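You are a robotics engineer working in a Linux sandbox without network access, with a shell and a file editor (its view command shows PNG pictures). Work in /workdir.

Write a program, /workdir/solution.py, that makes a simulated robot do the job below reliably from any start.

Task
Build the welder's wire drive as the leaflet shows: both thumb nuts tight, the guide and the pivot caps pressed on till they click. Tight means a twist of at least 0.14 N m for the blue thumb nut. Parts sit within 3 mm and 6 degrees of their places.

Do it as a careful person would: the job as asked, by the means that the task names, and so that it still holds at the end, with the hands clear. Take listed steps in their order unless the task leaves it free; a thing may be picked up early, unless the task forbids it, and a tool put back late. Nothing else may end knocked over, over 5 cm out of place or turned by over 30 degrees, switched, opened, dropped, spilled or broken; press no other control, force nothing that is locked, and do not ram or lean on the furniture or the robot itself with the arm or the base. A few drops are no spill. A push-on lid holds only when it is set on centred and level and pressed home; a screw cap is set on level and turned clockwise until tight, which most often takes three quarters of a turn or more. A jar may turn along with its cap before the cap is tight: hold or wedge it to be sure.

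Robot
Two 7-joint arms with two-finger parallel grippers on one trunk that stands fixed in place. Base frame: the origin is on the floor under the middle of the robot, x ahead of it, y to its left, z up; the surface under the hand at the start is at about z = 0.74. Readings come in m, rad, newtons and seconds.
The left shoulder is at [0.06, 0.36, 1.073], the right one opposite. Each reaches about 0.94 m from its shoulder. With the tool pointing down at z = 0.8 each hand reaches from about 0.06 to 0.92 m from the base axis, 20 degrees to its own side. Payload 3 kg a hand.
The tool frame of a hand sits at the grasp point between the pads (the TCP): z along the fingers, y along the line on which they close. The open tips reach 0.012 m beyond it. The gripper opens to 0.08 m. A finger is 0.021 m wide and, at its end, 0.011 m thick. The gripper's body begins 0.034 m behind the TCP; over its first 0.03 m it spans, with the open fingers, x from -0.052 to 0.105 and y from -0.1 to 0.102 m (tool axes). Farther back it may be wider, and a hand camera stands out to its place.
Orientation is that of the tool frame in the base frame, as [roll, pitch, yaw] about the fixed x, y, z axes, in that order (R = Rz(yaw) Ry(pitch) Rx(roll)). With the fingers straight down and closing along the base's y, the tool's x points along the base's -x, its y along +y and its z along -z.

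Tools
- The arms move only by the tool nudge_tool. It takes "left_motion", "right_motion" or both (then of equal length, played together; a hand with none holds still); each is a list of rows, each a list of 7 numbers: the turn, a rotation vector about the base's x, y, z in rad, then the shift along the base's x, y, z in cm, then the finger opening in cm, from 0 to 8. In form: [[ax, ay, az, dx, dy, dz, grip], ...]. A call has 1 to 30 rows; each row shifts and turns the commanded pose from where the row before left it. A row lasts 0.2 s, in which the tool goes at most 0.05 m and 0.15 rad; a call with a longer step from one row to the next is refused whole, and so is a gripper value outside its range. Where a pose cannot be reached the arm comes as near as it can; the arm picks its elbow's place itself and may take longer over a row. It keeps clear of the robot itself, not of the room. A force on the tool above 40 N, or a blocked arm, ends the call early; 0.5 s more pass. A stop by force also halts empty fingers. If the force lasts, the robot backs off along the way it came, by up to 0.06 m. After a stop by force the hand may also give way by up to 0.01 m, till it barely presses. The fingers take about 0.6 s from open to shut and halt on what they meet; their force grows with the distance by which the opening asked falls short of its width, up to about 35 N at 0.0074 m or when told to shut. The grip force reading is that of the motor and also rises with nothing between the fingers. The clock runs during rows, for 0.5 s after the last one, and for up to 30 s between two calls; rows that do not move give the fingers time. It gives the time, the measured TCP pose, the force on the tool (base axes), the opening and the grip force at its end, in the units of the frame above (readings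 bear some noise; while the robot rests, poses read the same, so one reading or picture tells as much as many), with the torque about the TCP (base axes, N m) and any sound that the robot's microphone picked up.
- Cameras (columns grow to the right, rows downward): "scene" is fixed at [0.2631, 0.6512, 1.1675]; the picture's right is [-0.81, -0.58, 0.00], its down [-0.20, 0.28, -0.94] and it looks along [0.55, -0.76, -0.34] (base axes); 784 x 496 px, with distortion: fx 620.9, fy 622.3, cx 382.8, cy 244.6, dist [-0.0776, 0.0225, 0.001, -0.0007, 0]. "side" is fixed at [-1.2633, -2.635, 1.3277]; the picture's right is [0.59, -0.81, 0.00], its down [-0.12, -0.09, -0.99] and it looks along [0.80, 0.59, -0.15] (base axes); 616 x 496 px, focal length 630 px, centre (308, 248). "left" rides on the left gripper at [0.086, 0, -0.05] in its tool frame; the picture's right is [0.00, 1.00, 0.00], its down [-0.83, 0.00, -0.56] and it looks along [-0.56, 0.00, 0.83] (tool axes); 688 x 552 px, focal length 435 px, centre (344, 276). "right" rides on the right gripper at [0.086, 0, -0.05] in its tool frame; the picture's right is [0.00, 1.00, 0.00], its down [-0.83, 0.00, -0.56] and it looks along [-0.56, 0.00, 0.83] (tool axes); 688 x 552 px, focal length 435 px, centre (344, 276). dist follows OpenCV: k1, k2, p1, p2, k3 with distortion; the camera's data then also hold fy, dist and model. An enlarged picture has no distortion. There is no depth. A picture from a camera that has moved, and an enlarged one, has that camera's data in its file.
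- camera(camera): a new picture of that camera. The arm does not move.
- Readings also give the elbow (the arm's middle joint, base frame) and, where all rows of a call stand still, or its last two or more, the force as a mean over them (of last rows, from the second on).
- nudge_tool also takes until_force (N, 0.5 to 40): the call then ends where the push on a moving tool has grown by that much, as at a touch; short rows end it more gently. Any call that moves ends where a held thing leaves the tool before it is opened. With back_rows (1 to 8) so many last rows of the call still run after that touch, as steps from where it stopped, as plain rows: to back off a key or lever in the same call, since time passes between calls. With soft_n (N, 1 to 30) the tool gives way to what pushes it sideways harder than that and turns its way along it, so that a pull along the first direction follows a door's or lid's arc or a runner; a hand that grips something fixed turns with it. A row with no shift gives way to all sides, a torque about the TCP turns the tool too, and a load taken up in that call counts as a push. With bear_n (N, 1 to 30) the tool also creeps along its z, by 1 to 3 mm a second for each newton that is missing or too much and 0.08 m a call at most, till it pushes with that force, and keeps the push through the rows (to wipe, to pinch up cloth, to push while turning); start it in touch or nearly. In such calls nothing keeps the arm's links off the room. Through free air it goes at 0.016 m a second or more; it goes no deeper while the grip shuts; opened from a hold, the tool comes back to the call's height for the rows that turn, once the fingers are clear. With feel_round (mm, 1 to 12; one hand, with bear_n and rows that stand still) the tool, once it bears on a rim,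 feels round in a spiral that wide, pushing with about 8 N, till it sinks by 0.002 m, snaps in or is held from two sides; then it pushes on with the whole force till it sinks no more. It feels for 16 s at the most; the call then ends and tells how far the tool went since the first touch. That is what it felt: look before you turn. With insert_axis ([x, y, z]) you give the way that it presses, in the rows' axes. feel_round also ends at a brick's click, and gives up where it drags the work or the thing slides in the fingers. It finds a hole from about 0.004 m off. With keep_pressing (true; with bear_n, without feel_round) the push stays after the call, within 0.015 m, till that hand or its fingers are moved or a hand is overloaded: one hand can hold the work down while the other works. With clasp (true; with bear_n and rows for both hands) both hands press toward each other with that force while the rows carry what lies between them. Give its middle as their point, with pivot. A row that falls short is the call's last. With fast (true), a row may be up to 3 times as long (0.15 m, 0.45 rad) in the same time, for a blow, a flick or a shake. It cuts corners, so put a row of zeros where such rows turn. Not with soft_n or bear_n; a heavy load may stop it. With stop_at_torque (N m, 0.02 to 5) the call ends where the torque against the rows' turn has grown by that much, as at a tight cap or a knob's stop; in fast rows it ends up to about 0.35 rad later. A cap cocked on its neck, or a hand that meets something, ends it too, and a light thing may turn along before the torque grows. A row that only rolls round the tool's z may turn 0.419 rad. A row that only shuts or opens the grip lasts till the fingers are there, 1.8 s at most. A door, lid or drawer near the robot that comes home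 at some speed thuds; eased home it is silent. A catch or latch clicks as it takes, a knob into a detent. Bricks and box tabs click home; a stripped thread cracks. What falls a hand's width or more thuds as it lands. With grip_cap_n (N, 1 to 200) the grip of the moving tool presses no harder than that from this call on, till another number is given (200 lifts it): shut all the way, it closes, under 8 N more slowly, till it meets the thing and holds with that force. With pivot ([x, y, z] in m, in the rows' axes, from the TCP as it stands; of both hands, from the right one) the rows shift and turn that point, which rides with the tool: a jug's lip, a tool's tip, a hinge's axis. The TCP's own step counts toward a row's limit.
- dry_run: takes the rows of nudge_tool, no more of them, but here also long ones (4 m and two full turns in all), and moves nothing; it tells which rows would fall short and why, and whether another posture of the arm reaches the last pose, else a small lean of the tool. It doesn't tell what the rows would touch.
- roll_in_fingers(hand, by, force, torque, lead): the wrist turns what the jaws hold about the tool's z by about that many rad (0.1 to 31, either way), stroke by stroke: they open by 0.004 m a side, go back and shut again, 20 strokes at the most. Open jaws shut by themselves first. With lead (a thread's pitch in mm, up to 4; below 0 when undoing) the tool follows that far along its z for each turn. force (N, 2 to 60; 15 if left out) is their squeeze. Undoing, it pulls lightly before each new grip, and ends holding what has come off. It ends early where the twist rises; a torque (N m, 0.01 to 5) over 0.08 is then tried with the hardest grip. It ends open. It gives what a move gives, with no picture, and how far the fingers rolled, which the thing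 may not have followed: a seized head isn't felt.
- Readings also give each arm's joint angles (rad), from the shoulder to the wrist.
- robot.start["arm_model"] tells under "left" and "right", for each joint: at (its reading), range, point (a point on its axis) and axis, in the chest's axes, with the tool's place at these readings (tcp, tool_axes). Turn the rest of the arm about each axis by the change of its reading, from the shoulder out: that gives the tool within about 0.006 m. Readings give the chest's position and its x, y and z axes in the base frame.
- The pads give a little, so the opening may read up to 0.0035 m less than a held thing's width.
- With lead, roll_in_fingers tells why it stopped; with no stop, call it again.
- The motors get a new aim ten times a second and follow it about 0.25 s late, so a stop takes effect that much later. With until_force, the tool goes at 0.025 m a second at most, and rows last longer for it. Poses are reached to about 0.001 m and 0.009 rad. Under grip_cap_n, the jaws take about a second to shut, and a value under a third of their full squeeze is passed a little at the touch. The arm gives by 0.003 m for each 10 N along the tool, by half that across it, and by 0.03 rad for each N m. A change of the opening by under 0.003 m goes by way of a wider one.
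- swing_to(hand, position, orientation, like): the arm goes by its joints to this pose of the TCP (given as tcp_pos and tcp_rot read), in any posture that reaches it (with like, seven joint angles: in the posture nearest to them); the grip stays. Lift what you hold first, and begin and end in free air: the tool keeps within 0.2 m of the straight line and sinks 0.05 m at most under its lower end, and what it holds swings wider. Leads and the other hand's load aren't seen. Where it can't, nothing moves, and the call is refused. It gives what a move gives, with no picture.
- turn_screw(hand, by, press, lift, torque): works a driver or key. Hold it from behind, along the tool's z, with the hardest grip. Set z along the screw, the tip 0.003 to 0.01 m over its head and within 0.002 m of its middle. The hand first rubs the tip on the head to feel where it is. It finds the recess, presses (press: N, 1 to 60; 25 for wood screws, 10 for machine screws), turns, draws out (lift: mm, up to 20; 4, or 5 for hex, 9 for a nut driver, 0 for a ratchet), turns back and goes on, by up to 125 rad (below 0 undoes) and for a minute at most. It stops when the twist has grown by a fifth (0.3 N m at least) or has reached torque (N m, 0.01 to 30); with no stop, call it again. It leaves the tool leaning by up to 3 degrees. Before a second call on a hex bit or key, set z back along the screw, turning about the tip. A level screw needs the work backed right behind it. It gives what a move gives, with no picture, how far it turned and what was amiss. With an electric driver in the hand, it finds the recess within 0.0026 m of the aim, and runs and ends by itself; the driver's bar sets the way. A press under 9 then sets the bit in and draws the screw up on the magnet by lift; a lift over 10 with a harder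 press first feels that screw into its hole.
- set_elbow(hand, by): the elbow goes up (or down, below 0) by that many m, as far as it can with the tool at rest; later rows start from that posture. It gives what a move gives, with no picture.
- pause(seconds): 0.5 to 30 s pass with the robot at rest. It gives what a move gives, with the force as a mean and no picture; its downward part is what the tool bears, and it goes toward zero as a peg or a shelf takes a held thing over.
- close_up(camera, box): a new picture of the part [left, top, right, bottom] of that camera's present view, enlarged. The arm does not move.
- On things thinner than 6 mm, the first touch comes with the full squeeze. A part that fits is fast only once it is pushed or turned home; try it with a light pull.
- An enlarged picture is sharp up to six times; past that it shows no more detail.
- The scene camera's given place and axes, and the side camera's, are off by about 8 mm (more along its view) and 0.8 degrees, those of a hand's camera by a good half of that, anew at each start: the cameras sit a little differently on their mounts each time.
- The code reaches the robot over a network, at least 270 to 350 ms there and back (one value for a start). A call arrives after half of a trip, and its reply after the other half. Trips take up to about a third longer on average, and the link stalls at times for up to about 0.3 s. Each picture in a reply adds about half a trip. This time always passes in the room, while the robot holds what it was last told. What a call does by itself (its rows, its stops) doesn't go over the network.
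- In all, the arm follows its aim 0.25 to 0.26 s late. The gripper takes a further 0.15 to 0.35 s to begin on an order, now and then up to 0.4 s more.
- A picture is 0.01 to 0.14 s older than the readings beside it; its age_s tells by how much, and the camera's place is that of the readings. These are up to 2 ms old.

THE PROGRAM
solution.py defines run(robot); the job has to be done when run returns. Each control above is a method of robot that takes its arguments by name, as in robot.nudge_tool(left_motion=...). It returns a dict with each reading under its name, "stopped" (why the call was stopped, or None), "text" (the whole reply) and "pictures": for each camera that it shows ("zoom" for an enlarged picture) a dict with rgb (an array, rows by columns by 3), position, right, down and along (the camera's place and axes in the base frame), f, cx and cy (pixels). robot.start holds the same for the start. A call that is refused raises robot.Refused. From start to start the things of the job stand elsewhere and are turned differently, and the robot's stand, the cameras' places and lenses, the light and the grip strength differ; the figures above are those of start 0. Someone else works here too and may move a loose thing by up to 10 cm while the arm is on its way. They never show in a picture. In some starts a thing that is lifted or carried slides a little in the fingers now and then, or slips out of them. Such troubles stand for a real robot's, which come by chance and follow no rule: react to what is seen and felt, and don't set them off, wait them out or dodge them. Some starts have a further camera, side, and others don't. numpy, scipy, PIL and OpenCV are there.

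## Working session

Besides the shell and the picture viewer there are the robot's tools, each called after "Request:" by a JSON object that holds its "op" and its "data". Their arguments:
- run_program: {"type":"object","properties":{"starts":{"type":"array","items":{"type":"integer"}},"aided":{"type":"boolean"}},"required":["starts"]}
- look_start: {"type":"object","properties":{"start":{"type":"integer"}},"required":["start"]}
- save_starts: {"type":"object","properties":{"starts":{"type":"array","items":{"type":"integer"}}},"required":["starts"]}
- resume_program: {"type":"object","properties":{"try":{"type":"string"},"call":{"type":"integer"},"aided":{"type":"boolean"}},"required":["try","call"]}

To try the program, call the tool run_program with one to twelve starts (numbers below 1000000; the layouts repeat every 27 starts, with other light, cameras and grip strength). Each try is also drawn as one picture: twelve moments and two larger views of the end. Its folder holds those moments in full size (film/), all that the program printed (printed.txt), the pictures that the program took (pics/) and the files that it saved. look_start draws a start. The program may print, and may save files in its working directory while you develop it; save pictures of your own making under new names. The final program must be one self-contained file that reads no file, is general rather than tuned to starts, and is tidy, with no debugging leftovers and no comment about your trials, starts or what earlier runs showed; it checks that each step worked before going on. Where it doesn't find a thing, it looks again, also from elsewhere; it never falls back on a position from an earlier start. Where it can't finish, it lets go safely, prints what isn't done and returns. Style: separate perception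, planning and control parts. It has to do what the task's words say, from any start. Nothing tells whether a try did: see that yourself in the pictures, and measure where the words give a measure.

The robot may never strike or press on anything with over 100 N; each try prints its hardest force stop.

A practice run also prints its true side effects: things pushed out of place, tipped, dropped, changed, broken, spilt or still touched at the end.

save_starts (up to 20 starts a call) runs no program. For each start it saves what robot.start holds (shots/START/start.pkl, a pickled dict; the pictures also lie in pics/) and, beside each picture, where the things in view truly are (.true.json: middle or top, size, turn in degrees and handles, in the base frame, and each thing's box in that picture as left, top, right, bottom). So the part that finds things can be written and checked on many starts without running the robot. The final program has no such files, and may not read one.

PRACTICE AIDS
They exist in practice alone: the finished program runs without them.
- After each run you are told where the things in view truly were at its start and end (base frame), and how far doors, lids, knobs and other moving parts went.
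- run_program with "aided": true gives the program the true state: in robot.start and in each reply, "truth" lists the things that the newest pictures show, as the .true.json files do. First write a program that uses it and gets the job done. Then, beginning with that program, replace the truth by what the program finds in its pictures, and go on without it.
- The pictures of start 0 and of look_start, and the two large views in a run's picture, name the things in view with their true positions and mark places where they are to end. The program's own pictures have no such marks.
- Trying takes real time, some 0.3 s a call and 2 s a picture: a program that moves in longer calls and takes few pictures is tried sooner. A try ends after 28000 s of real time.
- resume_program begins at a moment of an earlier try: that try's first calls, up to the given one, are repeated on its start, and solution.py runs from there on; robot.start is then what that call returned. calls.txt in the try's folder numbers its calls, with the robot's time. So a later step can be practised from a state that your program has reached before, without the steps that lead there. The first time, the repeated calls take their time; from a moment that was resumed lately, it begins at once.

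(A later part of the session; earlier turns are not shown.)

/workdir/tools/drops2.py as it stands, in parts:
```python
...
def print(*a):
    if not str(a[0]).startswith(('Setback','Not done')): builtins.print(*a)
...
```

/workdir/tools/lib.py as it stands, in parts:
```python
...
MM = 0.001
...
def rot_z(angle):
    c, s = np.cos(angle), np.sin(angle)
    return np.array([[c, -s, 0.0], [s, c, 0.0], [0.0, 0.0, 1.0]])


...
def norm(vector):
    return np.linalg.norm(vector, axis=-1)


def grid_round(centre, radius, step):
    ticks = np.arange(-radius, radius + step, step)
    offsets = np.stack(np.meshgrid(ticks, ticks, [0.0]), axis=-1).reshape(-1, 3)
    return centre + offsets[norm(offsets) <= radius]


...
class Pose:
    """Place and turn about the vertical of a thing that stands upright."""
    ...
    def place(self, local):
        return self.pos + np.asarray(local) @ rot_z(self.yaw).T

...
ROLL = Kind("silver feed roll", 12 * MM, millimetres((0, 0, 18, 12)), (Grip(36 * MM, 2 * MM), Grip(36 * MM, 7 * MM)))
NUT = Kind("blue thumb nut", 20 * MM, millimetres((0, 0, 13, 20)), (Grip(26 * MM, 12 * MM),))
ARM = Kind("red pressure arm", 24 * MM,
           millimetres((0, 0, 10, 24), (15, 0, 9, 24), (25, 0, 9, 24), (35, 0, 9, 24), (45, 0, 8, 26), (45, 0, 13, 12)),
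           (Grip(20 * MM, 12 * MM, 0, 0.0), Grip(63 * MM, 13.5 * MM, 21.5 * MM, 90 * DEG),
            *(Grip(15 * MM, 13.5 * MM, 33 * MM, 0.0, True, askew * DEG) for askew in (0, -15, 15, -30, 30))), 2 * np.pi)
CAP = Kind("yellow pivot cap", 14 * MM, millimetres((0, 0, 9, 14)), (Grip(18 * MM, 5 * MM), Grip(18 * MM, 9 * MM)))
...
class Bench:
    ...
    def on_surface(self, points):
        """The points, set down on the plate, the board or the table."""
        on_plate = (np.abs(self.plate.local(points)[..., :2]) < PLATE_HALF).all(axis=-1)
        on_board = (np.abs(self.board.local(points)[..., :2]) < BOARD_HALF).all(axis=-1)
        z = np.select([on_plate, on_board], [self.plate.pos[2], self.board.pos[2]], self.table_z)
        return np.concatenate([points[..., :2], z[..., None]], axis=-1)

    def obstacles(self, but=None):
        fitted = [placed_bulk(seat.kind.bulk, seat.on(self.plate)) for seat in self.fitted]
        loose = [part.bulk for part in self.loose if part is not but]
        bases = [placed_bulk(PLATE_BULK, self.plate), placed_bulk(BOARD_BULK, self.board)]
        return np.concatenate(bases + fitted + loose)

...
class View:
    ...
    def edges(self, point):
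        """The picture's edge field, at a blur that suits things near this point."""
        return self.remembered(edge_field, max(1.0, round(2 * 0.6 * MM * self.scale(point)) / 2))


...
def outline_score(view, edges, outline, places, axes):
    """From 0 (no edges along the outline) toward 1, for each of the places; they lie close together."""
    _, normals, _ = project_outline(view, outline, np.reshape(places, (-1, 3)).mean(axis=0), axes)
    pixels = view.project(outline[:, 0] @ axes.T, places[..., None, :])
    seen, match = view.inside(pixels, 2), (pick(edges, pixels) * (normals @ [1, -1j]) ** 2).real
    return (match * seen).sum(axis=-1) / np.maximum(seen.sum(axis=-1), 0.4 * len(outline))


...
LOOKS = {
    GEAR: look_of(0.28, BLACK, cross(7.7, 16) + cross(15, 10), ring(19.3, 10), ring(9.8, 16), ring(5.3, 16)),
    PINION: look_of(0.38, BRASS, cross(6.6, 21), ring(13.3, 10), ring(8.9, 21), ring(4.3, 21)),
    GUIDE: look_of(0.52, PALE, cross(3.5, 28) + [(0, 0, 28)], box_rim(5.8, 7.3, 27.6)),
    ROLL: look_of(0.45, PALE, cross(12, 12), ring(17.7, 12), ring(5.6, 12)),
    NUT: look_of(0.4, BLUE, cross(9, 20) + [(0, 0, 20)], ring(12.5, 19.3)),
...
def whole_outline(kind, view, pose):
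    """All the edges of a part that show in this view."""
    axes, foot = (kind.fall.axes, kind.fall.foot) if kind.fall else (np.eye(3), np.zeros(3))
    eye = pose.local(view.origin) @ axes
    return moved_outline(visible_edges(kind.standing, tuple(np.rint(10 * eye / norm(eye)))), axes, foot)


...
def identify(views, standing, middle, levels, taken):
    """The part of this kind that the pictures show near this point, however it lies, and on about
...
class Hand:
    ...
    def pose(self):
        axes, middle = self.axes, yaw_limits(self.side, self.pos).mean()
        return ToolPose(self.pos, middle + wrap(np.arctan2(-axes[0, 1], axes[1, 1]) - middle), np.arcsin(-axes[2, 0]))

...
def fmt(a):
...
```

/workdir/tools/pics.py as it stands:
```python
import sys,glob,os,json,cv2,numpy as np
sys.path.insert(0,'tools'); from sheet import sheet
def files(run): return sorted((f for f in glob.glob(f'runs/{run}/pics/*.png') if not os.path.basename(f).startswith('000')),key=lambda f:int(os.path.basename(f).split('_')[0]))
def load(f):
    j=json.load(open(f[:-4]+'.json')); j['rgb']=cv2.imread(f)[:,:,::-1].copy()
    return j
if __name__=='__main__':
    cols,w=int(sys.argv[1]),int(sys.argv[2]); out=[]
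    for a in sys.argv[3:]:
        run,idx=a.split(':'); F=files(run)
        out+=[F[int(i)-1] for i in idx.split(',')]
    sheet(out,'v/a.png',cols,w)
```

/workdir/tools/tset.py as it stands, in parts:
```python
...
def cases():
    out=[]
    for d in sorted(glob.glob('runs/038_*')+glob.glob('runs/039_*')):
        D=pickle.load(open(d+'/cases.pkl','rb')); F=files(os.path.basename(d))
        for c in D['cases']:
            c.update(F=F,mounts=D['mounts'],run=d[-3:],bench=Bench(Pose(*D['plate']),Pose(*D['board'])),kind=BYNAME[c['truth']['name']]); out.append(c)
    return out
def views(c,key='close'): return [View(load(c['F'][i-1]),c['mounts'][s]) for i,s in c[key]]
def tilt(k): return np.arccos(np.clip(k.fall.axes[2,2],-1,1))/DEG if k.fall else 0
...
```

```bash
cd /workdir && for f in tools/tset.py tools/t_id.py tools/t_rank.py tools/t_old.py tools/t_wide.py tools/mk.sh tools/dev.py tools/drops.py tools/drops2.py tools/tumble.py tools/g.sh tools/e.sh; do echo "=== $f"; cat $f; done
```

```text
=== tools/tset.py
import sys,os,re,glob,time; os.environ['NO_NOTES']='1'; sys.path.insert(0,'/workdir/tools'); os.chdir('/workdir')
from lib import *
from pics import files,load
BYNAME={k.name:k for k in LOOKS if not k.fall}
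def cases():
    out=[]
    for d in sorted(glob.glob('runs/038_*')+glob.glob('runs/039_*')):
        D=pickle.load(open(d+'/cases.pkl','rb')); F=files(os.path.basename(d))
        for c in D['cases']:
            c.update(F=F,mounts=D['mounts'],run=d[-3:],bench=Bench(Pose(*D['plate']),Pose(*D['board'])),kind=BYNAME[c['truth']['name']]); out.append(c)
    return out
def views(c,key='close'): return [View(load(c['F'][i-1]),c['mounts'][s]) for i,s in c[key]]
def tilt(k): return np.arccos(np.clip(k.fall.axes[2,2],-1,1))/DEG if k.fall else 0
def tile(v,p,kind,pose,rad=0.03,S=260,text=''):
    uv=v.project(p); r=rad*v.scale(p); k=S/2/r; M=np.float32([[k,0,S/2-uv[0]*k],[0,k,S/2-uv[1]*k]])
    im=cv2.warpAffine(v.rgb,M,(S,S),flags=cv2.INTER_CUBIC)[:,:,::-1].copy()
    if pose:
        for q in v.project(pose.place(whole_outline(kind,v,pose)[:,0])): cv2.circle(im,tuple(np.int32(M@np.r_[q,1])),1,(0,255,0),-1)
    cv2.putText(im,text,(3,16),0,0.55,(0,0,255),2)
    return im
def save(out,cols=6):
    while len(out)%cols: out.append(out[0]*0)
    cv2.imwrite('v/a.png',np.vstack([np.hstack(out[k:k+cols]) for k in range(0,len(out),cols)]))
=== tools/t_id.py
from tset import *
from multiprocessing import Pool
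C=cases()
def levels(bench,m):
    ob=bench.obstacles(); lo=bench.on_surface(grid_round(m,35*MM,5*MM))[:,2].min()
    hi=ob[norm(ob[:,:2]-m[:2])-ob[:,3]<20*MM,2].max(initial=lo)
    return np.arange(lo,hi+10*MM,20*MM)
def one(a):
    n,kind=a; c=C[n]; V=views(c); t=time.time(); kind=list(LOOKS)[kind] if kind>=0 else c['kind']
    return [(list(LOOKS).index(p.kind),p.pose.pos,p.pose.yaw,s,np.array([len(whole_outline(p.kind,v,p.pose)) for v in V])) for p,s in identify(V,kind,c['middle'],levels(c['bench'],c['middle']),[])],time.time()-t
if __name__=='__main__':
    if len(sys.argv)>1:
        A=[(n,k) for n,c in enumerate(C) if c['mode']!='table' and c['kind'] in (CAP,NUT,ARM) for k in range(4)]
        with Pool(2) as P: R=P.map(one,A,1)
        pickle.dump((A,R),open('/tmp/phantom.pkl','wb'))
    else:
        with Pool(2) as P: R=P.map(one,[(n,-1) for n in range(len(C))],1)
        pickle.dump(R,open('/tmp/cand.pkl','wb'))
    print(len(R),np.mean([r[1] for r in R]),max(r[1] for r in R))
=== tools/t_rank.py
from tset import *
C=cases(); R=pickle.load(open('/tmp/cand.pkl','rb')); K=list(LOOKS)
def ok(c,k,pos,yaw):
    T=c['truth']['tilt']; t=tilt(k)
    if c['kind'] is ROLL: T=min(T,180-T)
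    ctr=Pose(pos,yaw).place(k.middle)
    return abs(T-t)<(13 if T else 1) and norm((ctr-c['truth']['centre'])[:2])<6*MM
if __name__=='__main__':
  for b in (0,0.1,0.2,0.3,None):
    good=0; bad=[]
    for n,(c,(r,_)) in enumerate(zip(C,R)):
        if not r: bad.append((n,None)); continue
        x=max(r,key=lambda x:((x[3]-b)*x[4]).sum() if b is not None else x[3].mean())
        if ok(c,K[x[0]],x[1],x[2]): good+=1
        else: bad.append((n,fmt(c['kind']),c['truth']['tilt'],round(tilt(K[x[0]])),round(float(x[3].mean()),2)))
    print(b,good,len(C),bad)
  import collections; G=collections.defaultdict(list)
  for c,(r,_) in zip(C,R):
    if r:
        x=max(r,key=lambda x:((x[3]-0.2)*x[4]).sum())
        if ok(c,K[x[0]],x[1],x[2]): G[fmt(K[x[0]])].append(f"{x[3].mean():.2f}/{x[3].min():.2f}/{(x[1][2]-c['truth']['foot_top_z'][0])/MM:.0f}")
  for k in sorted(G): print(k,*G[k])
=== tools/t_old.py
from tset import *
import tset, t_fall
from multiprocessing import Pool
SHORT={k.name.split()[-1]:k for k in LOOKS if not k.fall}
def triplets():
    out=[]
    for f in sorted(glob.glob('runs/0[23]*/notes.txt')):
        run=f.split('/')[1]
        if not '025'<=run[:3]<='037': continue
        L=open(f).read().splitlines(); pics=[]; last=None
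        if sum(l.startswith('calibrated') for l in L)!=2: continue
        for l in L:
            if l.startswith('pic '): pics.append(int(l.split()[1]))
            m=re.match(r'identify (\w+?)(F\d+)? (\S+) (\S+) \[([^]]*)\]',l)
            if m:
                key=(run,pics[-1])
                if key!=last: out.append(dict(run=run,pics=pics[-3:],kind=m[1],old=[])); last=key
                out[-1]['old'].append(((float(m[3])+float(m[4]))/2,m[2] or '',np.array(m[5].split(),float)*MM))
    keep=[]
    for c in out:
        c['best']=max(c['old'],key=lambda o:o[0])
        if not any(d['run']==c['run'] and d['kind']==c['kind'] and norm((d['best'][2]-c['best'][2])[:2])<0.008 for d in keep): keep.append(c)
    return keep
def V3(c): return [t_fall.view(c['run'],i) for i in c['pics']]
def aim(V,z):
    return np.mean([v.to_level(np.array(v.rgb.shape[1::-1])/2,z+0.01) for v in V[::2]],axis=0)*LEVEL+z*UP
def one(c):
    V=V3(c); z=c['best'][2][2]; m=aim(V,z)
    p=identify(V,SHORT[c['kind']],m,np.arange(0.74,z+0.035,0.02),[])
    if not p: return m,None
    return m,(list(LOOKS).index(p.kind),p.pose.pos,p.pose.yaw,[float(outline_score(v,v.edges(p.pose.pos),whole_outline(p.kind,v,p.pose),p.pose.pos,rot_z(p.pose.yaw))) for v in V])
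if __name__=='__main__':
    T=triplets(); print(len(T))
    with Pool(2) as P: R=P.map(one,T,1)
    pickle.dump((T,R),open('/tmp/old.pkl','wb')); K=list(LOOKS)
    import collections; G=collections.defaultdict(list)
    for n,(c,(m,r)) in enumerate(zip(T,R)):
        G[c['kind']+c['best'][1],fmt(K[r[0]]) if r else None].append(f"{n}:{c['best'][0]:.2f}>{np.sort(r[3])[-2:].mean():.2f}" if r else f"{n}:{c['best'][0]:.2f}")
    for k in sorted(G,key=str): print(*k,'|',*G[k])
=== tools/t_wide.py
from tset import *
from multiprocessing import Pool
C=cases()
def one(n):
    c=C[n]; v=views(c,'wide')[-1]; bench=c['bench']; t=time.time(); ctr=np.array(c['truth']['centre'])
    places=bench.on_surface(grid_round(bench.corners().mean(axis=0),0.48,1.2*MM))
    distance=np.minimum(*(norm(places[:,:2]-s[:2]) for s in SHOULDER.values()))
    places=places[(distance<FARTHEST_PART)&(places[:,0]<bench.far_edge+50*MM)]
    up=find_parts(v,places,bench.unfitted()); t1=time.time()
    known=[p.pose.place(p.kind.middle) for p in up if norm((p.pose.place(p.kind.middle)-ctr)[:2])>0.02]+[np.array(d['truth']['centre']) for d in C[:n] if d['run']==c['run']]
    places=places[v.shows_well(places)]; rows=[]
    for k in FALLEN:
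        if k.standing is c['kind']: rows+=[(fmt(k),p.pos,p.yaw,s,len(whole_outline(k,v,p))) for p,s in search(v,k,places,5)]
    true=[r for r in rows if norm((r[1]-ctr)[:2])<0.018]
    fake=[r for r in rows if norm((r[1]-ctr)[:2])>0.035 and all(norm((r[1]-q)[:2])>0.028 for q in known)]
    b=lambda R:max(R,key=lambda r:r[3]) if R else ('-',np.zeros(3),0,0,0)
    T,F=b(true),b(fake)
    print(n,fmt(c['kind']),c['truth']['tilt'],'up' if any(p.kind is c['kind'] and norm((p.pose.place(p.kind.middle)-ctr)[:2])<0.02 for p in up) else '--',f'{T[0]} {T[3]:.2f} | {F[0]} {F[3]:.2f}',np.round(F[1]/MM),f'{t1-t:.0f}+{time.time()-t1:.0f}s',flush=True)
if __name__=='__main__':
    idx=[n for n,c in enumerate(C) if c['truth']['tilt']>5 and not (c['kind'] is ROLL and c['truth']['tilt']==180)]
    if len(sys.argv)>1: idx=[n for n in idx if fmt(C[n]['kind']) in sys.argv[1:]]
    with Pool(2) as P: P.map(one,idx,1)
=== tools/mk.sh
cd /workdir; cat src/*.py tools/dev.py > tools/lib.py; cp tools/lib.py solution.py
=== tools/dev.py


import pickle, os, time, sys
np.set_printoptions(precision=2,suppress=True,linewidth=250)
NOTES=open('notes.txt','w') if not os.environ.get('NO_NOTES') else None
VERBOSE=[False]
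def fmt(a):
    if isinstance(a,Kind): return a.name.split()[-1]+(f'F{round(np.arccos(np.clip(a.fall.axes[2,2],-1,1))/DEG)}'+('s%d'%round(np.arctan2(a.fall.axes[1,0],a.fall.axes[1,1])/DEG) if abs(a.fall.axes[1,1]-1)>1e-3 else '') if a.fall else '')
    if isinstance(a,(float,np.floating)): return f'{a:.2f}'
    if isinstance(a,Transfer): return f'{a.side} cost {a.cost:.1f} w{a.grip.width*1000:.0f} askew {a.grip.askew/DEG:.0f} seat {a.to_seat} lean {a.pick.lean/DEG:.0f} yaw {a.pick.yaw/DEG:.0f}->{a.place.yaw/DEG:.0f} at {np.round(a.pick.pos*1000)} to {np.round((a.target or a.place).pos*1000)} {fmt(a.part.kind) if a.part.kind.fall else str()} {str() if a.target else a.place.lean/DEG}'
    if isinstance(a,Bench): return f'board {np.round(a.board.pos*1000)} n={len(a.loose)} missing {[fmt(k) for k in a.missing()]} '+' '.join(f'{fmt(p.kind)}{np.round(p.pose.pos*1000)}' for p in a.loose)
    if isinstance(a,Hand):
        r=a.reply; ks=[l[:260] for l in r['text'].split('\n') if not l.startswith(('left_','right_','chest','time_s','left joints','right joints'))]
        return f"{a.side[0]} t{r.get('time_s')} p{np.round(a.pos*1000,1)} y{a.pose.yaw/DEG:.0f} F{a.reading('contact_force')} M{a.reading('moment')} o{a.opening*1000:.1f} g{a.reading('grasp_force')} "+' '.join(ks)
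    return str(a)
def note(*a):
    s=' '.join(map(fmt,a))
    if NOTES: NOTES.write(s+'\n'); NOTES.flush()
    if VERBOSE[0]: print(s)
def true_parts(truth):
    out=[]
    for t in truth:
        for k in LOOKS:
            if k.name==t['name']:
                p=Pose(np.array([*t['centre'][:2],t['foot_top_z'][0]]),t['yaw']*DEG)
                if k is ARM: p=Pose(p.place([-0.024,0,0]),p.yaw)
                out.append(Part(k,p))
    return out
def true_plate(truth):
    t=[t for t in truth if t['name']=='drive plate'][0]
    p=Pose(np.array([*t['centre'][:2],0.786]),t['yaw']*DEG); return Pose(p.place([0,-0.028,0]),p.yaw)
def true_bench(th):
    tb=[t for t in th if 'board' in t['name']][0]
    return Bench(true_plate(th),Pose(np.array([*tb['centre'][:2],0.76]),tb['yaw']*DEG),true_parts(th))
_dev=Hand.developed; NPIC=[0]
def _developed(self,reply,name):
    NPIC[0]+=1; note('pic',NPIC[0],self.side,*[l for l in reply['text'].splitlines() if l.startswith('heard')]); return _dev(self,reply,name)
Hand.developed=_developed
=== tools/drops.py
# dev only: the hand opens by itself at a random point of a carry, to exercise the recovery
_carry=Job.carry; RNG=[None]; DROPPED={}; DROP_P=0.75
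def _dropping_carry(self,hand,goal):
    if RNG[0] is None: RNG[0]=np.random.default_rng(int(self.bench.plate.pos[0]*1e6))
    rng=RNG[0]; key=len(self.bench.fitted); hold=hand.hold
    to_seat=hold.part_at(goal).pos[2]>self.bench.plate.pos[2]-2*MM
    if key in DROPPED or not to_seat or hold.kind.fall: return _carry(self,hand,goal)
    DROPPED[key]=1
    if rng.random()>DROP_P: return _carry(self,hand,goal)
    path=plan_carry(hand.side,self.bench,hold,hand.pose,goal)
    rows=hand.rows_through([(path[0],15*MM)]+[(p,25*MM) for p in path[1:]])[:28]
    pos=hand.aim_pos+np.cumsum([r[1] for r in rows],axis=0)
    k=int(rng.integers(1,len(rows)))
    if DROP_MODE=='edge':
        out=np.abs(self.bench.board.local(pos)[:,:2]).max(axis=1)>BOARD_HALF
        k=max(0,int(out.argmax())-1-int(rng.integers(0,2)))
    rows=(rows+STILL*4)[:k+4][:30]
    motion=[[*map(float,t),*map(float,100*s),float(100*(hold.grip.opening if i>=k else 0))] for i,(t,s) in enumerate(rows)]
    hand.reply=self.robot.nudge_tool(**{f'{hand.side}_motion':motion}); hand.opening_asked=hold.grip.opening
    hand.aim_pos,hand.aim_axes=hand.pos,hand.axes; hand.hold=None
    note('DROPTEST',hold.kind,pos[min(k+1,len(pos)-1)]/MM,'pic',NPIC[0])
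    raise Setback('let fall')
Job.carry=_dropping_carry
DROP_MODE='any'
=== tools/drops2.py
import builtins
def print(*a):
    if not str(a[0]).startswith(('Setback','Not done')): builtins.print(*a)
GONE=set()
Bench.unfitted=lambda self:[s.kind for s in SEATS if s not in self.fitted and s not in GONE]
def _build_all(self):
    bench=self.bench
    for seat in SEATS:
        if any((seat.x,seat.y)==(g.x,g.y) for g in GONE): continue
        try: self.build(seat); self.mind_pop()
        except Setback as s:
            print('FAIL',seat,'pic',NPIC[0],[fmt(p.kind) for p in bench.loose if p.kind.standing is seat.kind]); note('FAIL',seat,bench)
            with suppress(Setback): self.empty_hands()
            GONE.add(seat)
            mine=sorted([p for p in bench.loose if p.kind.standing is seat.kind],key=lambda p:p.pose.pos[1])
            while len(mine)>bench.unfitted().count(seat.kind): bench.loose.remove(mine.pop())
Job.build_all=_build_all
DROP_P=0.9
=== tools/tumble.py
# dev only (aided): tumbles every part once and photographs it, with the truth
TRUTH=[None]
_dev2=Hand.developed
def _developed2(self,reply,name):
    TRUTH[0]=reply.get('truth'); return _dev2(self,reply,name)
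Hand.developed=_developed2
def run(robot):
    job=Job(robot); job.survey_plate(); job.survey_board(); bench=job.bench
    rng=np.random.default_rng(int(bench.plate.pos[0]*1e6)); cases=[]; done=[]
    parts=list(bench.loose); rng.shuffle(parts)
    for part in parts:
        try:
            mode=rng.choice(['table','edge','plate'],p=[0.35,0.3,0.35])
            for _ in range(3000):
                p=bench.on_surface(np.array([rng.uniform(0.58,0.84),rng.uniform(-0.3,0.42),0]))
                e=bench.to_board_edge(p); onp=p[2]>bench.plate.pos[2]-MM
                ok={'table':p[2]<bench.table_z+MM and e>0.03,'edge':e<0.006,'plate':onp}[mode]
                others=done+[q.pose.pos for q in bench.loose if q is not part]
                if ok and all(norm((p-q)[:2])>0.06 for q in others): break
            opts=[(c+abs(l)*5+norm(SHOULDER[s]-p),s,g,q) for s in SHOULDER for g in part.kind.grips[:2] for l in LEANS
                  for q,c in grip_options(s,bench,bench.obstacles(but=part),part.pose,g,l)
                  if can_work(s,ToolPose(p+0.12*UP,bearing(s,p),0.0))]
            if not opts: continue
            _,s,g,q=min(opts,key=lambda o:o[0]); hand=job.hands[s]
            job.take(Transfer(0,part,s,g,q,q,None,False))
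            lean=rng.uniform(-60,-20)*DEG if mode=='table' else rng.uniform(-25,15)*DEG
            over=within_reach(s,ToolPose(np.r_[p[:2],0.9],bearing(s,p)+np.sign(SHOULDER[s][1])*-rng.uniform(0.6,2.2),0.0),0.01)
            hand.travel(over,0.9)
            z=0.875 if mode=='plate' else rng.uniform(0.82,0.87)
            near=norm((p-bench.plate.pos)[:2])<0.22
            hand.go_along([(replace(over,pos=np.r_[over.pos[:2],max(z,0.88 if near else 0)],lean=lean),0.02)])
            hand.set_opening(0.075); hand.hold=None
            hand.travel(hand.pose.at_least(0.92),0.92)
        except Setback as e:
            note('SETBACK',e)
            for h in job.hands.values():
                if h.hold: h.set_opening(0.075); h.hold=None
            if part in bench.loose: continue
            p=job.at_work.pos
        try:
            hand=job.hands_nearest(p)[0]; wide=[]; found=None
            for turn in (0,80):
                v=job.view_of(hand,bench.on_surface(p),0.3,turn,0); wide.append((NPIC[0],hand.side))
                known=done+[q.pose.place(q.kind.middle) for q in bench.loose]
                T=[t for t in TRUTH[0] if t['name']==part.kind.name and all(norm((np.array(t['centre'])-k)[:2])>0.012 for k in known)]
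                if T: found=min(T,key=lambda t:norm(np.array(t['centre'])-p)); break
            if not found: continue
            c=np.array(found['centre']); done.append(c)
            if c[2]<0.7: continue
            middle=bench.on_surface(c+np.r_[rng.normal(0,0.004,2),0]); close=[]; hand=job.hands_nearest(middle)[0]
            for turn,lean in EXAMINING_VIEWS:
                job.go(hand,viewpoint(hand.side,middle,0.2,turn*DEG,lean*DEG))
                hand.zoom(middle+0.012*UP,part.kind.radius+0.028); close.append((NPIC[0],hand.side))
            T=[t for t in TRUTH[0] if t['name']==part.kind.name]
            if T: found=min(T,key=lambda t:norm(np.array(t['centre'])-c))
            cases.append(dict(truth=found,wide=wide,close=close,middle=middle,mode=mode))
        except Setback as e: note('SETBACK',e)
    pickle.dump(dict(cases=cases,mounts={s:h.mount for s,h in job.hands.items()},plate=(bench.plate.pos,bench.plate.yaw),board=(bench.board.pos,bench.board.yaw)),open('cases.pkl','wb'))
    print(len(cases),[(c['truth']['name'].split()[-1],c['truth']['tilt']) for c in cases])
    for h in job.hands.values(): h.travel(park_pose(h.side),0.92)
=== tools/g.sh
#!/bin/sh
# drop experiment: one line a drop
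for f in runs/$1_start*/notes.txt; do echo "== $(basename $(dirname $f))"; awk '
function flush(){ if(s!="") print s; s="" }
/^DROPTEST/{flush(); x=$0; sub(/DROPTEST /,"",x); gsub(/\.[0-9]*/,"",x); s=" " x ":"; n=0}
/^PLAN/&&s!=""{ if($3=="None") s=s" NOPLAN"; else if($0~/seat True/) s=s" F"; else if($0~/F[0-9]+ +-?[0-9]/){match($0,/[a-z]+F[0-9]+/); s=s" T(" substr($0,RSTART,RLENGTH) ")"} else s=s" S"}
/^SETBACK/&&!/let fall/&&s!=""{ x=$0; sub(/.*(isn.t where)/,"moved",x); sub(/moved.*/,"moved",x); if(x!="moved") x=$(NF-2) "_" $(NF-1) "_" $NF; s=s" <" x ">"}
/^FAIL/{s=s" FAIL"; flush()}
END{flush()}' $f | tr -s ' ' | cut -c1-200; done
=== tools/e.sh
#!/bin/sh
# events only
for f in runs/$1_start*/notes.txt; do echo "== $f $(head -2 $(dirname $f)/printed.txt | tr '\n' ';' | cut -c1-120)"; awk '/^PLAN/{k=$2 " " substr($3,1,1) $12; pl=$0; sub(/.* at /,"",pl); if(d){print "     next: " k " " pl; d=0}} /^play.*held thing left/{match($0,/p\[[^]]*\]/); print "  DROP " k " " pl " stop " substr($0,RSTART,RLENGTH) " line " NR; d=1; next} /^SETBACK/&&!/held thing left/{print "  " k ": " $0 " line " NR; d=1} /heard: (pop|crack)/{print "  POP/CRACK line " NR} /^RIGHT/{print}' $f | tr -s ' ' | cut -c1-170; done
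```

```bash
cd /workdir && cat > tools/t_id.py <<'EOF'
from tset import *
from multiprocessing import Pool
import collections
C=cases(); K=list(LOOKS)
def levels(bench,m):
    ob=bench.obstacles(); lo=bench.on_surface(grid_round(m,35*MM,5*MM))[:,2].min()
    hi=ob[norm(ob[:,:2]-m[:2])-ob[:,3]<20*MM,2].max(initial=lo)
    return np.arange(lo,hi+10*MM,20*MM)
def sc(V,p): return np.array([float(outline_score(v,v.edges(p.pose.pos),whole_outline(p.kind,v,p.pose),p.pose.pos,rot_z(p.pose.yaw))) for v in V])
def one(a):
    n,kind=a; c=C[n]; V=views(c); t=time.time(); kind=K[kind] if kind>=0 else c['kind']
    p=identify(V,kind,c['middle'],levels(c['bench'],c['middle']),[])
    return (p and (K.index(p.kind),p.pose.pos,p.pose.yaw,sc(V,p))),time.time()-t
def ok(c,k,pos,yaw):
    T=c['truth']['tilt']; t=tilt(k)
    if c['kind'] is ROLL: T=min(T,180-T)
    ctr=Pose(pos,yaw).place(k.middle)
    return abs(T-t)<(13 if T else 1) and norm((ctr-c['truth']['centre'])[:2])<6*MM
if __name__=='__main__':
    if len(sys.argv)>1:
        A=[(n,k) for n,c in enumerate(C) if c['mode']!='table' and c['kind'] in (CAP,NUT,ARM) for k in range(4)]
        with Pool(2) as P: R=P.map(one,A,1)
        for (n,k),(r,_) in zip(A,R):
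            if r: print(n,fmt(C[n]['kind']),C[n]['mode'],'->',fmt(K[r[0]]),r[3],np.round(r[1]/MM),np.round(C[n]['middle']/MM))
    else:
        with Pool(2) as P: R=P.map(one,[(n,-1) for n in range(len(C))],1)
        G=collections.defaultdict(list)
        for n,(c,(r,_)) in enumerate(zip(C,R)):
            if r and ok(c,K[r[0]],r[1],r[2]): G[fmt(K[r[0]])].append(f"{np.sort(r[3])[-2:].mean():.2f}")
            else: print('BAD',n,fmt(c['kind']),c['truth']['tilt'],r and (fmt(K[r[0]]),r[3]))
        for k in sorted(G): print(k,*G[k])
    print(len(R),np.mean([r[1] for r in R]),max(r[1] for r in R))
EOF
cat src/*.py tools/dev.py > tools/lib.py; cd tools; export OMP_NUM_THREADS=1; time python3 t_id.py; cat t_fall.py | head -30
```

```text
arm 0.63 0.63 0.66
armF112s-93 0.54
armF112s93 0.52
armF155 0.48
armF180s90 0.69 0.70 0.65 0.65
armF90s-86 0.57 0.48 0.54
cap 0.82 0.82 0.77 0.74 0.81 0.82 0.80 0.80
capF180 0.81 0.85 0.83 0.78 0.81
capF90 0.72 0.76 0.74 0.76
gear 0.49 0.60 0.56 0.53 0.52 0.51 0.57 0.57 0.53 0.53 0.64
gearF180 0.46 0.48 0.50 0.50 0.46 0.45 0.54
gearF27 0.49 0.50
gearF57 0.46 0.62
gearF90 0.56
guide 0.41 0.40 0.43
guideF90s-38 0.48
guideF90s38 0.60
guideF90s90 0.50 0.56 0.65
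nut 0.69 0.71 0.73 0.69 0.61 0.73 0.71
nutF180 0.72 0.66 0.68 0.73 0.71 0.67
nutF65 0.58 0.57 0.66 0.68 0.57
nutF77 0.56
nutF90 0.58 0.62
pinion 0.61 0.62 0.56 0.67 0.62 0.62 0.63 0.70
pinionF129 0.61
roll 0.81 0.72 0.73 0.77 0.66 0.80 0.74 0.70 0.65 0.68 0.67 0.73 0.76 0.68 0.77
rollF57 0.64 0.64
rollF90 0.59 0.52
110 2.6826013630086725 13.613755464553833
import sys,os,re; os.environ['NO_NOTES']='1'; sys.path.insert(0,'/workdir/tools'); os.chdir('/workdir')
from lib import *
from pics import files,load
def mounts(run):
    L=[l for l in open(f'runs/{run}/notes.txt') if l.startswith('calibrated')]
    out=[]
    for l in L:
        a=re.findall(r'\[([^]]*)\]',l); out.append(np.r_[np.array(a[0].split(),float)*MM,np.array(a[1].split(),float)*DEG])
    return dict(zip(('left','right'),out))
def sides(run): return [l.split()[2] for l in open(f'runs/{run}/notes.txt') if l.startswith('pic ')]
def view(run,i): return View(load(files(run)[i-1]),mounts(run)[sides(run)[i-1]])
NAMES={k:fmt(k) for k in LOOKS}
GS=[k for k in LOOKS if k.standing is GUIDE]; AS=[k for k in LOOKS if k.standing is ARM]
def tile(v,p,kind,pose,rad=0.03,S=380):
    uv=v.project(p); r=rad*v.scale(p); k=S/2/r; M=np.float32([[k,0,S/2-uv[0]*k],[0,k,S/2-uv[1]*k]])
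    im=cv2.warpAffine(v.rgb,M,(S,S),flags=cv2.INTER_CUBIC)[:,:,::-1].copy()
    if pose:
        for q in v.project(pose.place(LOOKS[kind].outline[:,0])): cv2.circle(im,tuple(np.int32(M@np.r_[q,1])),1,(0,255,0),-1)
        cv2.putText(im,NAMES[kind],(5,20),0,0.7,(0,0,255),2)
    return im
def trial(run,idx,p,kinds,rad=0.03):
    out=[]
    for i in idx:
        v=view(run,i); res=[]
        for k in kinds:
            r=search(v,k,grid_round(np.array(p),0.03,0.8*MM))
            if r: res.append((r[0][1],k,refine(v,k,r[0][0])))
        print(i,[(NAMES[k],round(s,2),np.round(q.pos[:2]*1000,1).tolist(),round(q.yaw/DEG)) for s,k,q in res])
        s,k,q=max(res,key=lambda r:r[0]-LOOKS[r[1]].least) if res else (0,None,None)
        out.append(tile(v,np.array(p)+0.012*UP,k,q,rad))
real	2m30.623s
user	4m54.602s
sys	0m0.773s
```

```bash
cd /workdir/tools && export OMP_NUM_THREADS=1 && (nohup python3 t_old.py > /tmp/t_old.txt 2>&1 &) ; cd /workdir; diff old/src_037/e_job.py src/e_job.py; diff old/src_035/e_job.py src/e_job.py; grep -n "def identify" -A22 old/final_036.py; grep -n "^FALLEN" -B30 -A14 old/final_036.py | sed -n 1,70p
```

```text
108c108
<         places = bench.on_surface(grid_round(bench.corners().mean(axis=0), 0.38, 1.2 * MM))
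---
>         places = bench.on_surface(grid_round(bench.corners().mean(axis=0), 0.48, 1.2 * MM))
121c121
<         for part in find_parts(view, places[view.clear_of_fingers(places)], fallen, fitted + bench.loose):
---
>         for part in find_parts(view, places[view.shows_well(places)], fallen, fitted + bench.loose):
108c108
<         places = bench.on_surface(grid_round(bench.corners().mean(axis=0), 0.38, 1.2 * MM))
---
>         places = bench.on_surface(grid_round(bench.corners().mean(axis=0), 0.48, 1.2 * MM))
121c121
<         for part in find_parts(view, places[view.clear_of_fingers(places)], fallen, fitted + bench.loose):
---
>         for part in find_parts(view, places[view.shows_well(places)], fallen, fitted + bench.loose):
497d496
<         trouble = None
515,516c514,515
<                 trouble = setback
<         raise Setback(trouble or f"no hand can take a {seat.kind.name}")
---
>                 print("Setback:", setback)
>         raise Setback(f"no way was found to fit the {seat}")
741:def identify(views, kinds, middle):
742-    """The part of one of these kinds near this point on which two of the pictures agree best, or None."""
743-    best, found = -np.inf, None
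744-    for kind, view in product(kinds, views):
745-        for pose, score in search(view, kind, grid_round(middle, 26 * MM + norm(kind.middle), 0.8 * MM)):
746-            places = grid_round(pose.pos, 2.4 * MM, 0.8 * MM)
747-            yaws = pose.yaw + np.array([-4, -2, 0, 2, 4] if kind.period else [0]) * DEG
748-            others = [search(other, kind, places, yaws=yaws, glints=1) for other in views if other is not view]
749-            for _, second_score in chain(*others):
750-                margin = (score + second_score) / 2 - LOOKS[kind].least
751-                if margin > max(best, -0.03 if kind.fall and kind not in PROPPED else 0.06):
752-                    best, found = margin, Part(kind, refine(view, kind, pose))
753-    return found
754-
755-
756-def calibrate_on_parts(pictures, parts):
757-    """A camera's mount from several pictures of the same parts, and the residual in pixels."""
758-    mount, tops = np.zeros(6), np.array([part.pose.raised(part.kind.height).pos for part in parts])
759-    for radius in (16 * MM, 5 * MM):
760-        sightings = []
761-        for picture in pictures:
762-            view, pixels = View(picture, mount), {}
763-            for k, (part, top) in enumerate(zip(parts, tops)):
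203-    balls = [(fall.foot + fall.axes @ [x, y, z], radius) for x, y, radius, top in kind.bulk
204-             for z in (min(radius, top / 2), max(top - radius, top / 2))]
205-    bulk = tuple((x, y, radius, z + radius) for (x, y, z), radius in balls)
206-    return Kind(f"fallen {kind.name}", max(row[3] for row in bulk), bulk, grips, 2 * np.pi, fall)
207-
208-
209-END_TO_END = Grip(30 * MM, 3 * MM, 0.0, 90 * DEG, True)
210-GUIDES_ON_TUBE = (
211-    fallen_kind(GUIDE, (0, 73.5, 0), (-13.4, 0, 5.2), 66, Grip(15 * MM, 4 * MM, 11 * MM, 0.0, True), END_TO_END),
212-    fallen_kind(GUIDE, (0, 112, 0), (-13, 0, 15.6), 40, Grip(15 * MM, 3 * MM, 8 * MM, 0.0, True), END_TO_END))
213-GUIDE_ON_SIDE = fallen_kind(
214-    GUIDE, (90, 90, 0), (-14, 0, 7.5), 76, Grip(12 * MM, 2 * MM, 18 * MM, 0.0, True), END_TO_END)
215-ARMS_ON_SIDE = tuple(
216-    fallen_kind(ARM, (90 * sign, tilt, slope * sign), (x, -21.5 * sign, z), turn_up,
217-                Grip(63 * MM, 2 * MM, (x + 26.5) * MM, 0.0),
218-                Grip(span * MM, 6 * MM, (x + 11.5) * MM, 90 * DEG, True, aside=-21.5 * sign * MM))
219-    for sign in (-1, 1)
220-    for tilt, slope, x, z, turn_up, span in ((90, 3.8, -18, 10, 66, 25), (112, -2.5, -19.5, 18.4, 35, 28)))
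221-
222-
223-def propped_disc(kind, tilt):
224-    """A wheel that lies with one side up on something. It falls flat when it is set down anew."""
225-    radius, thickness = np.array(kind.bulk[0][2:]) / MM
226-    sin, cos = np.sin(tilt * DEG), np.cos(tilt * DEG)
227-    width, tips = 2 * radius * MM, max(3, radius * sin + thickness / 2 * cos - 9) * MM
228-    grips = [Grip(width, tips, offset * MM, 0.0) for offset in (3, 8, 12)] + [Grip(width, 3 * MM)] * (tilt < 30)
229-    return fallen_kind(kind, (0, tilt, 0), (-thickness / 2 * sin, 0, radius * sin), 0, *grips)
230-
231-
232-PROPPED = tuple(propped_disc(kind, tilt) for kind in (GEAR, PINION, ROLL) for tilt in range(17, 60, 10))
233:FALLEN = (*GUIDES_ON_TUBE, GUIDE_ON_SIDE, *ARMS_ON_SIDE, *PROPPED)
234-SHAFT_GRIP = Grip(10 * MM, 9 * MM)
235-
236-
237-@dataclass(frozen=True)
238-class Seat:
239-    """Where a part belongs in the plate's frame, and the height of the pin that it goes on."""
240-    kind: Kind
241-    x: float
242-    y: float
243-    z: float
244-    pin_top: float
245-    yaw: float = 0.0
246-
247-    @property
```

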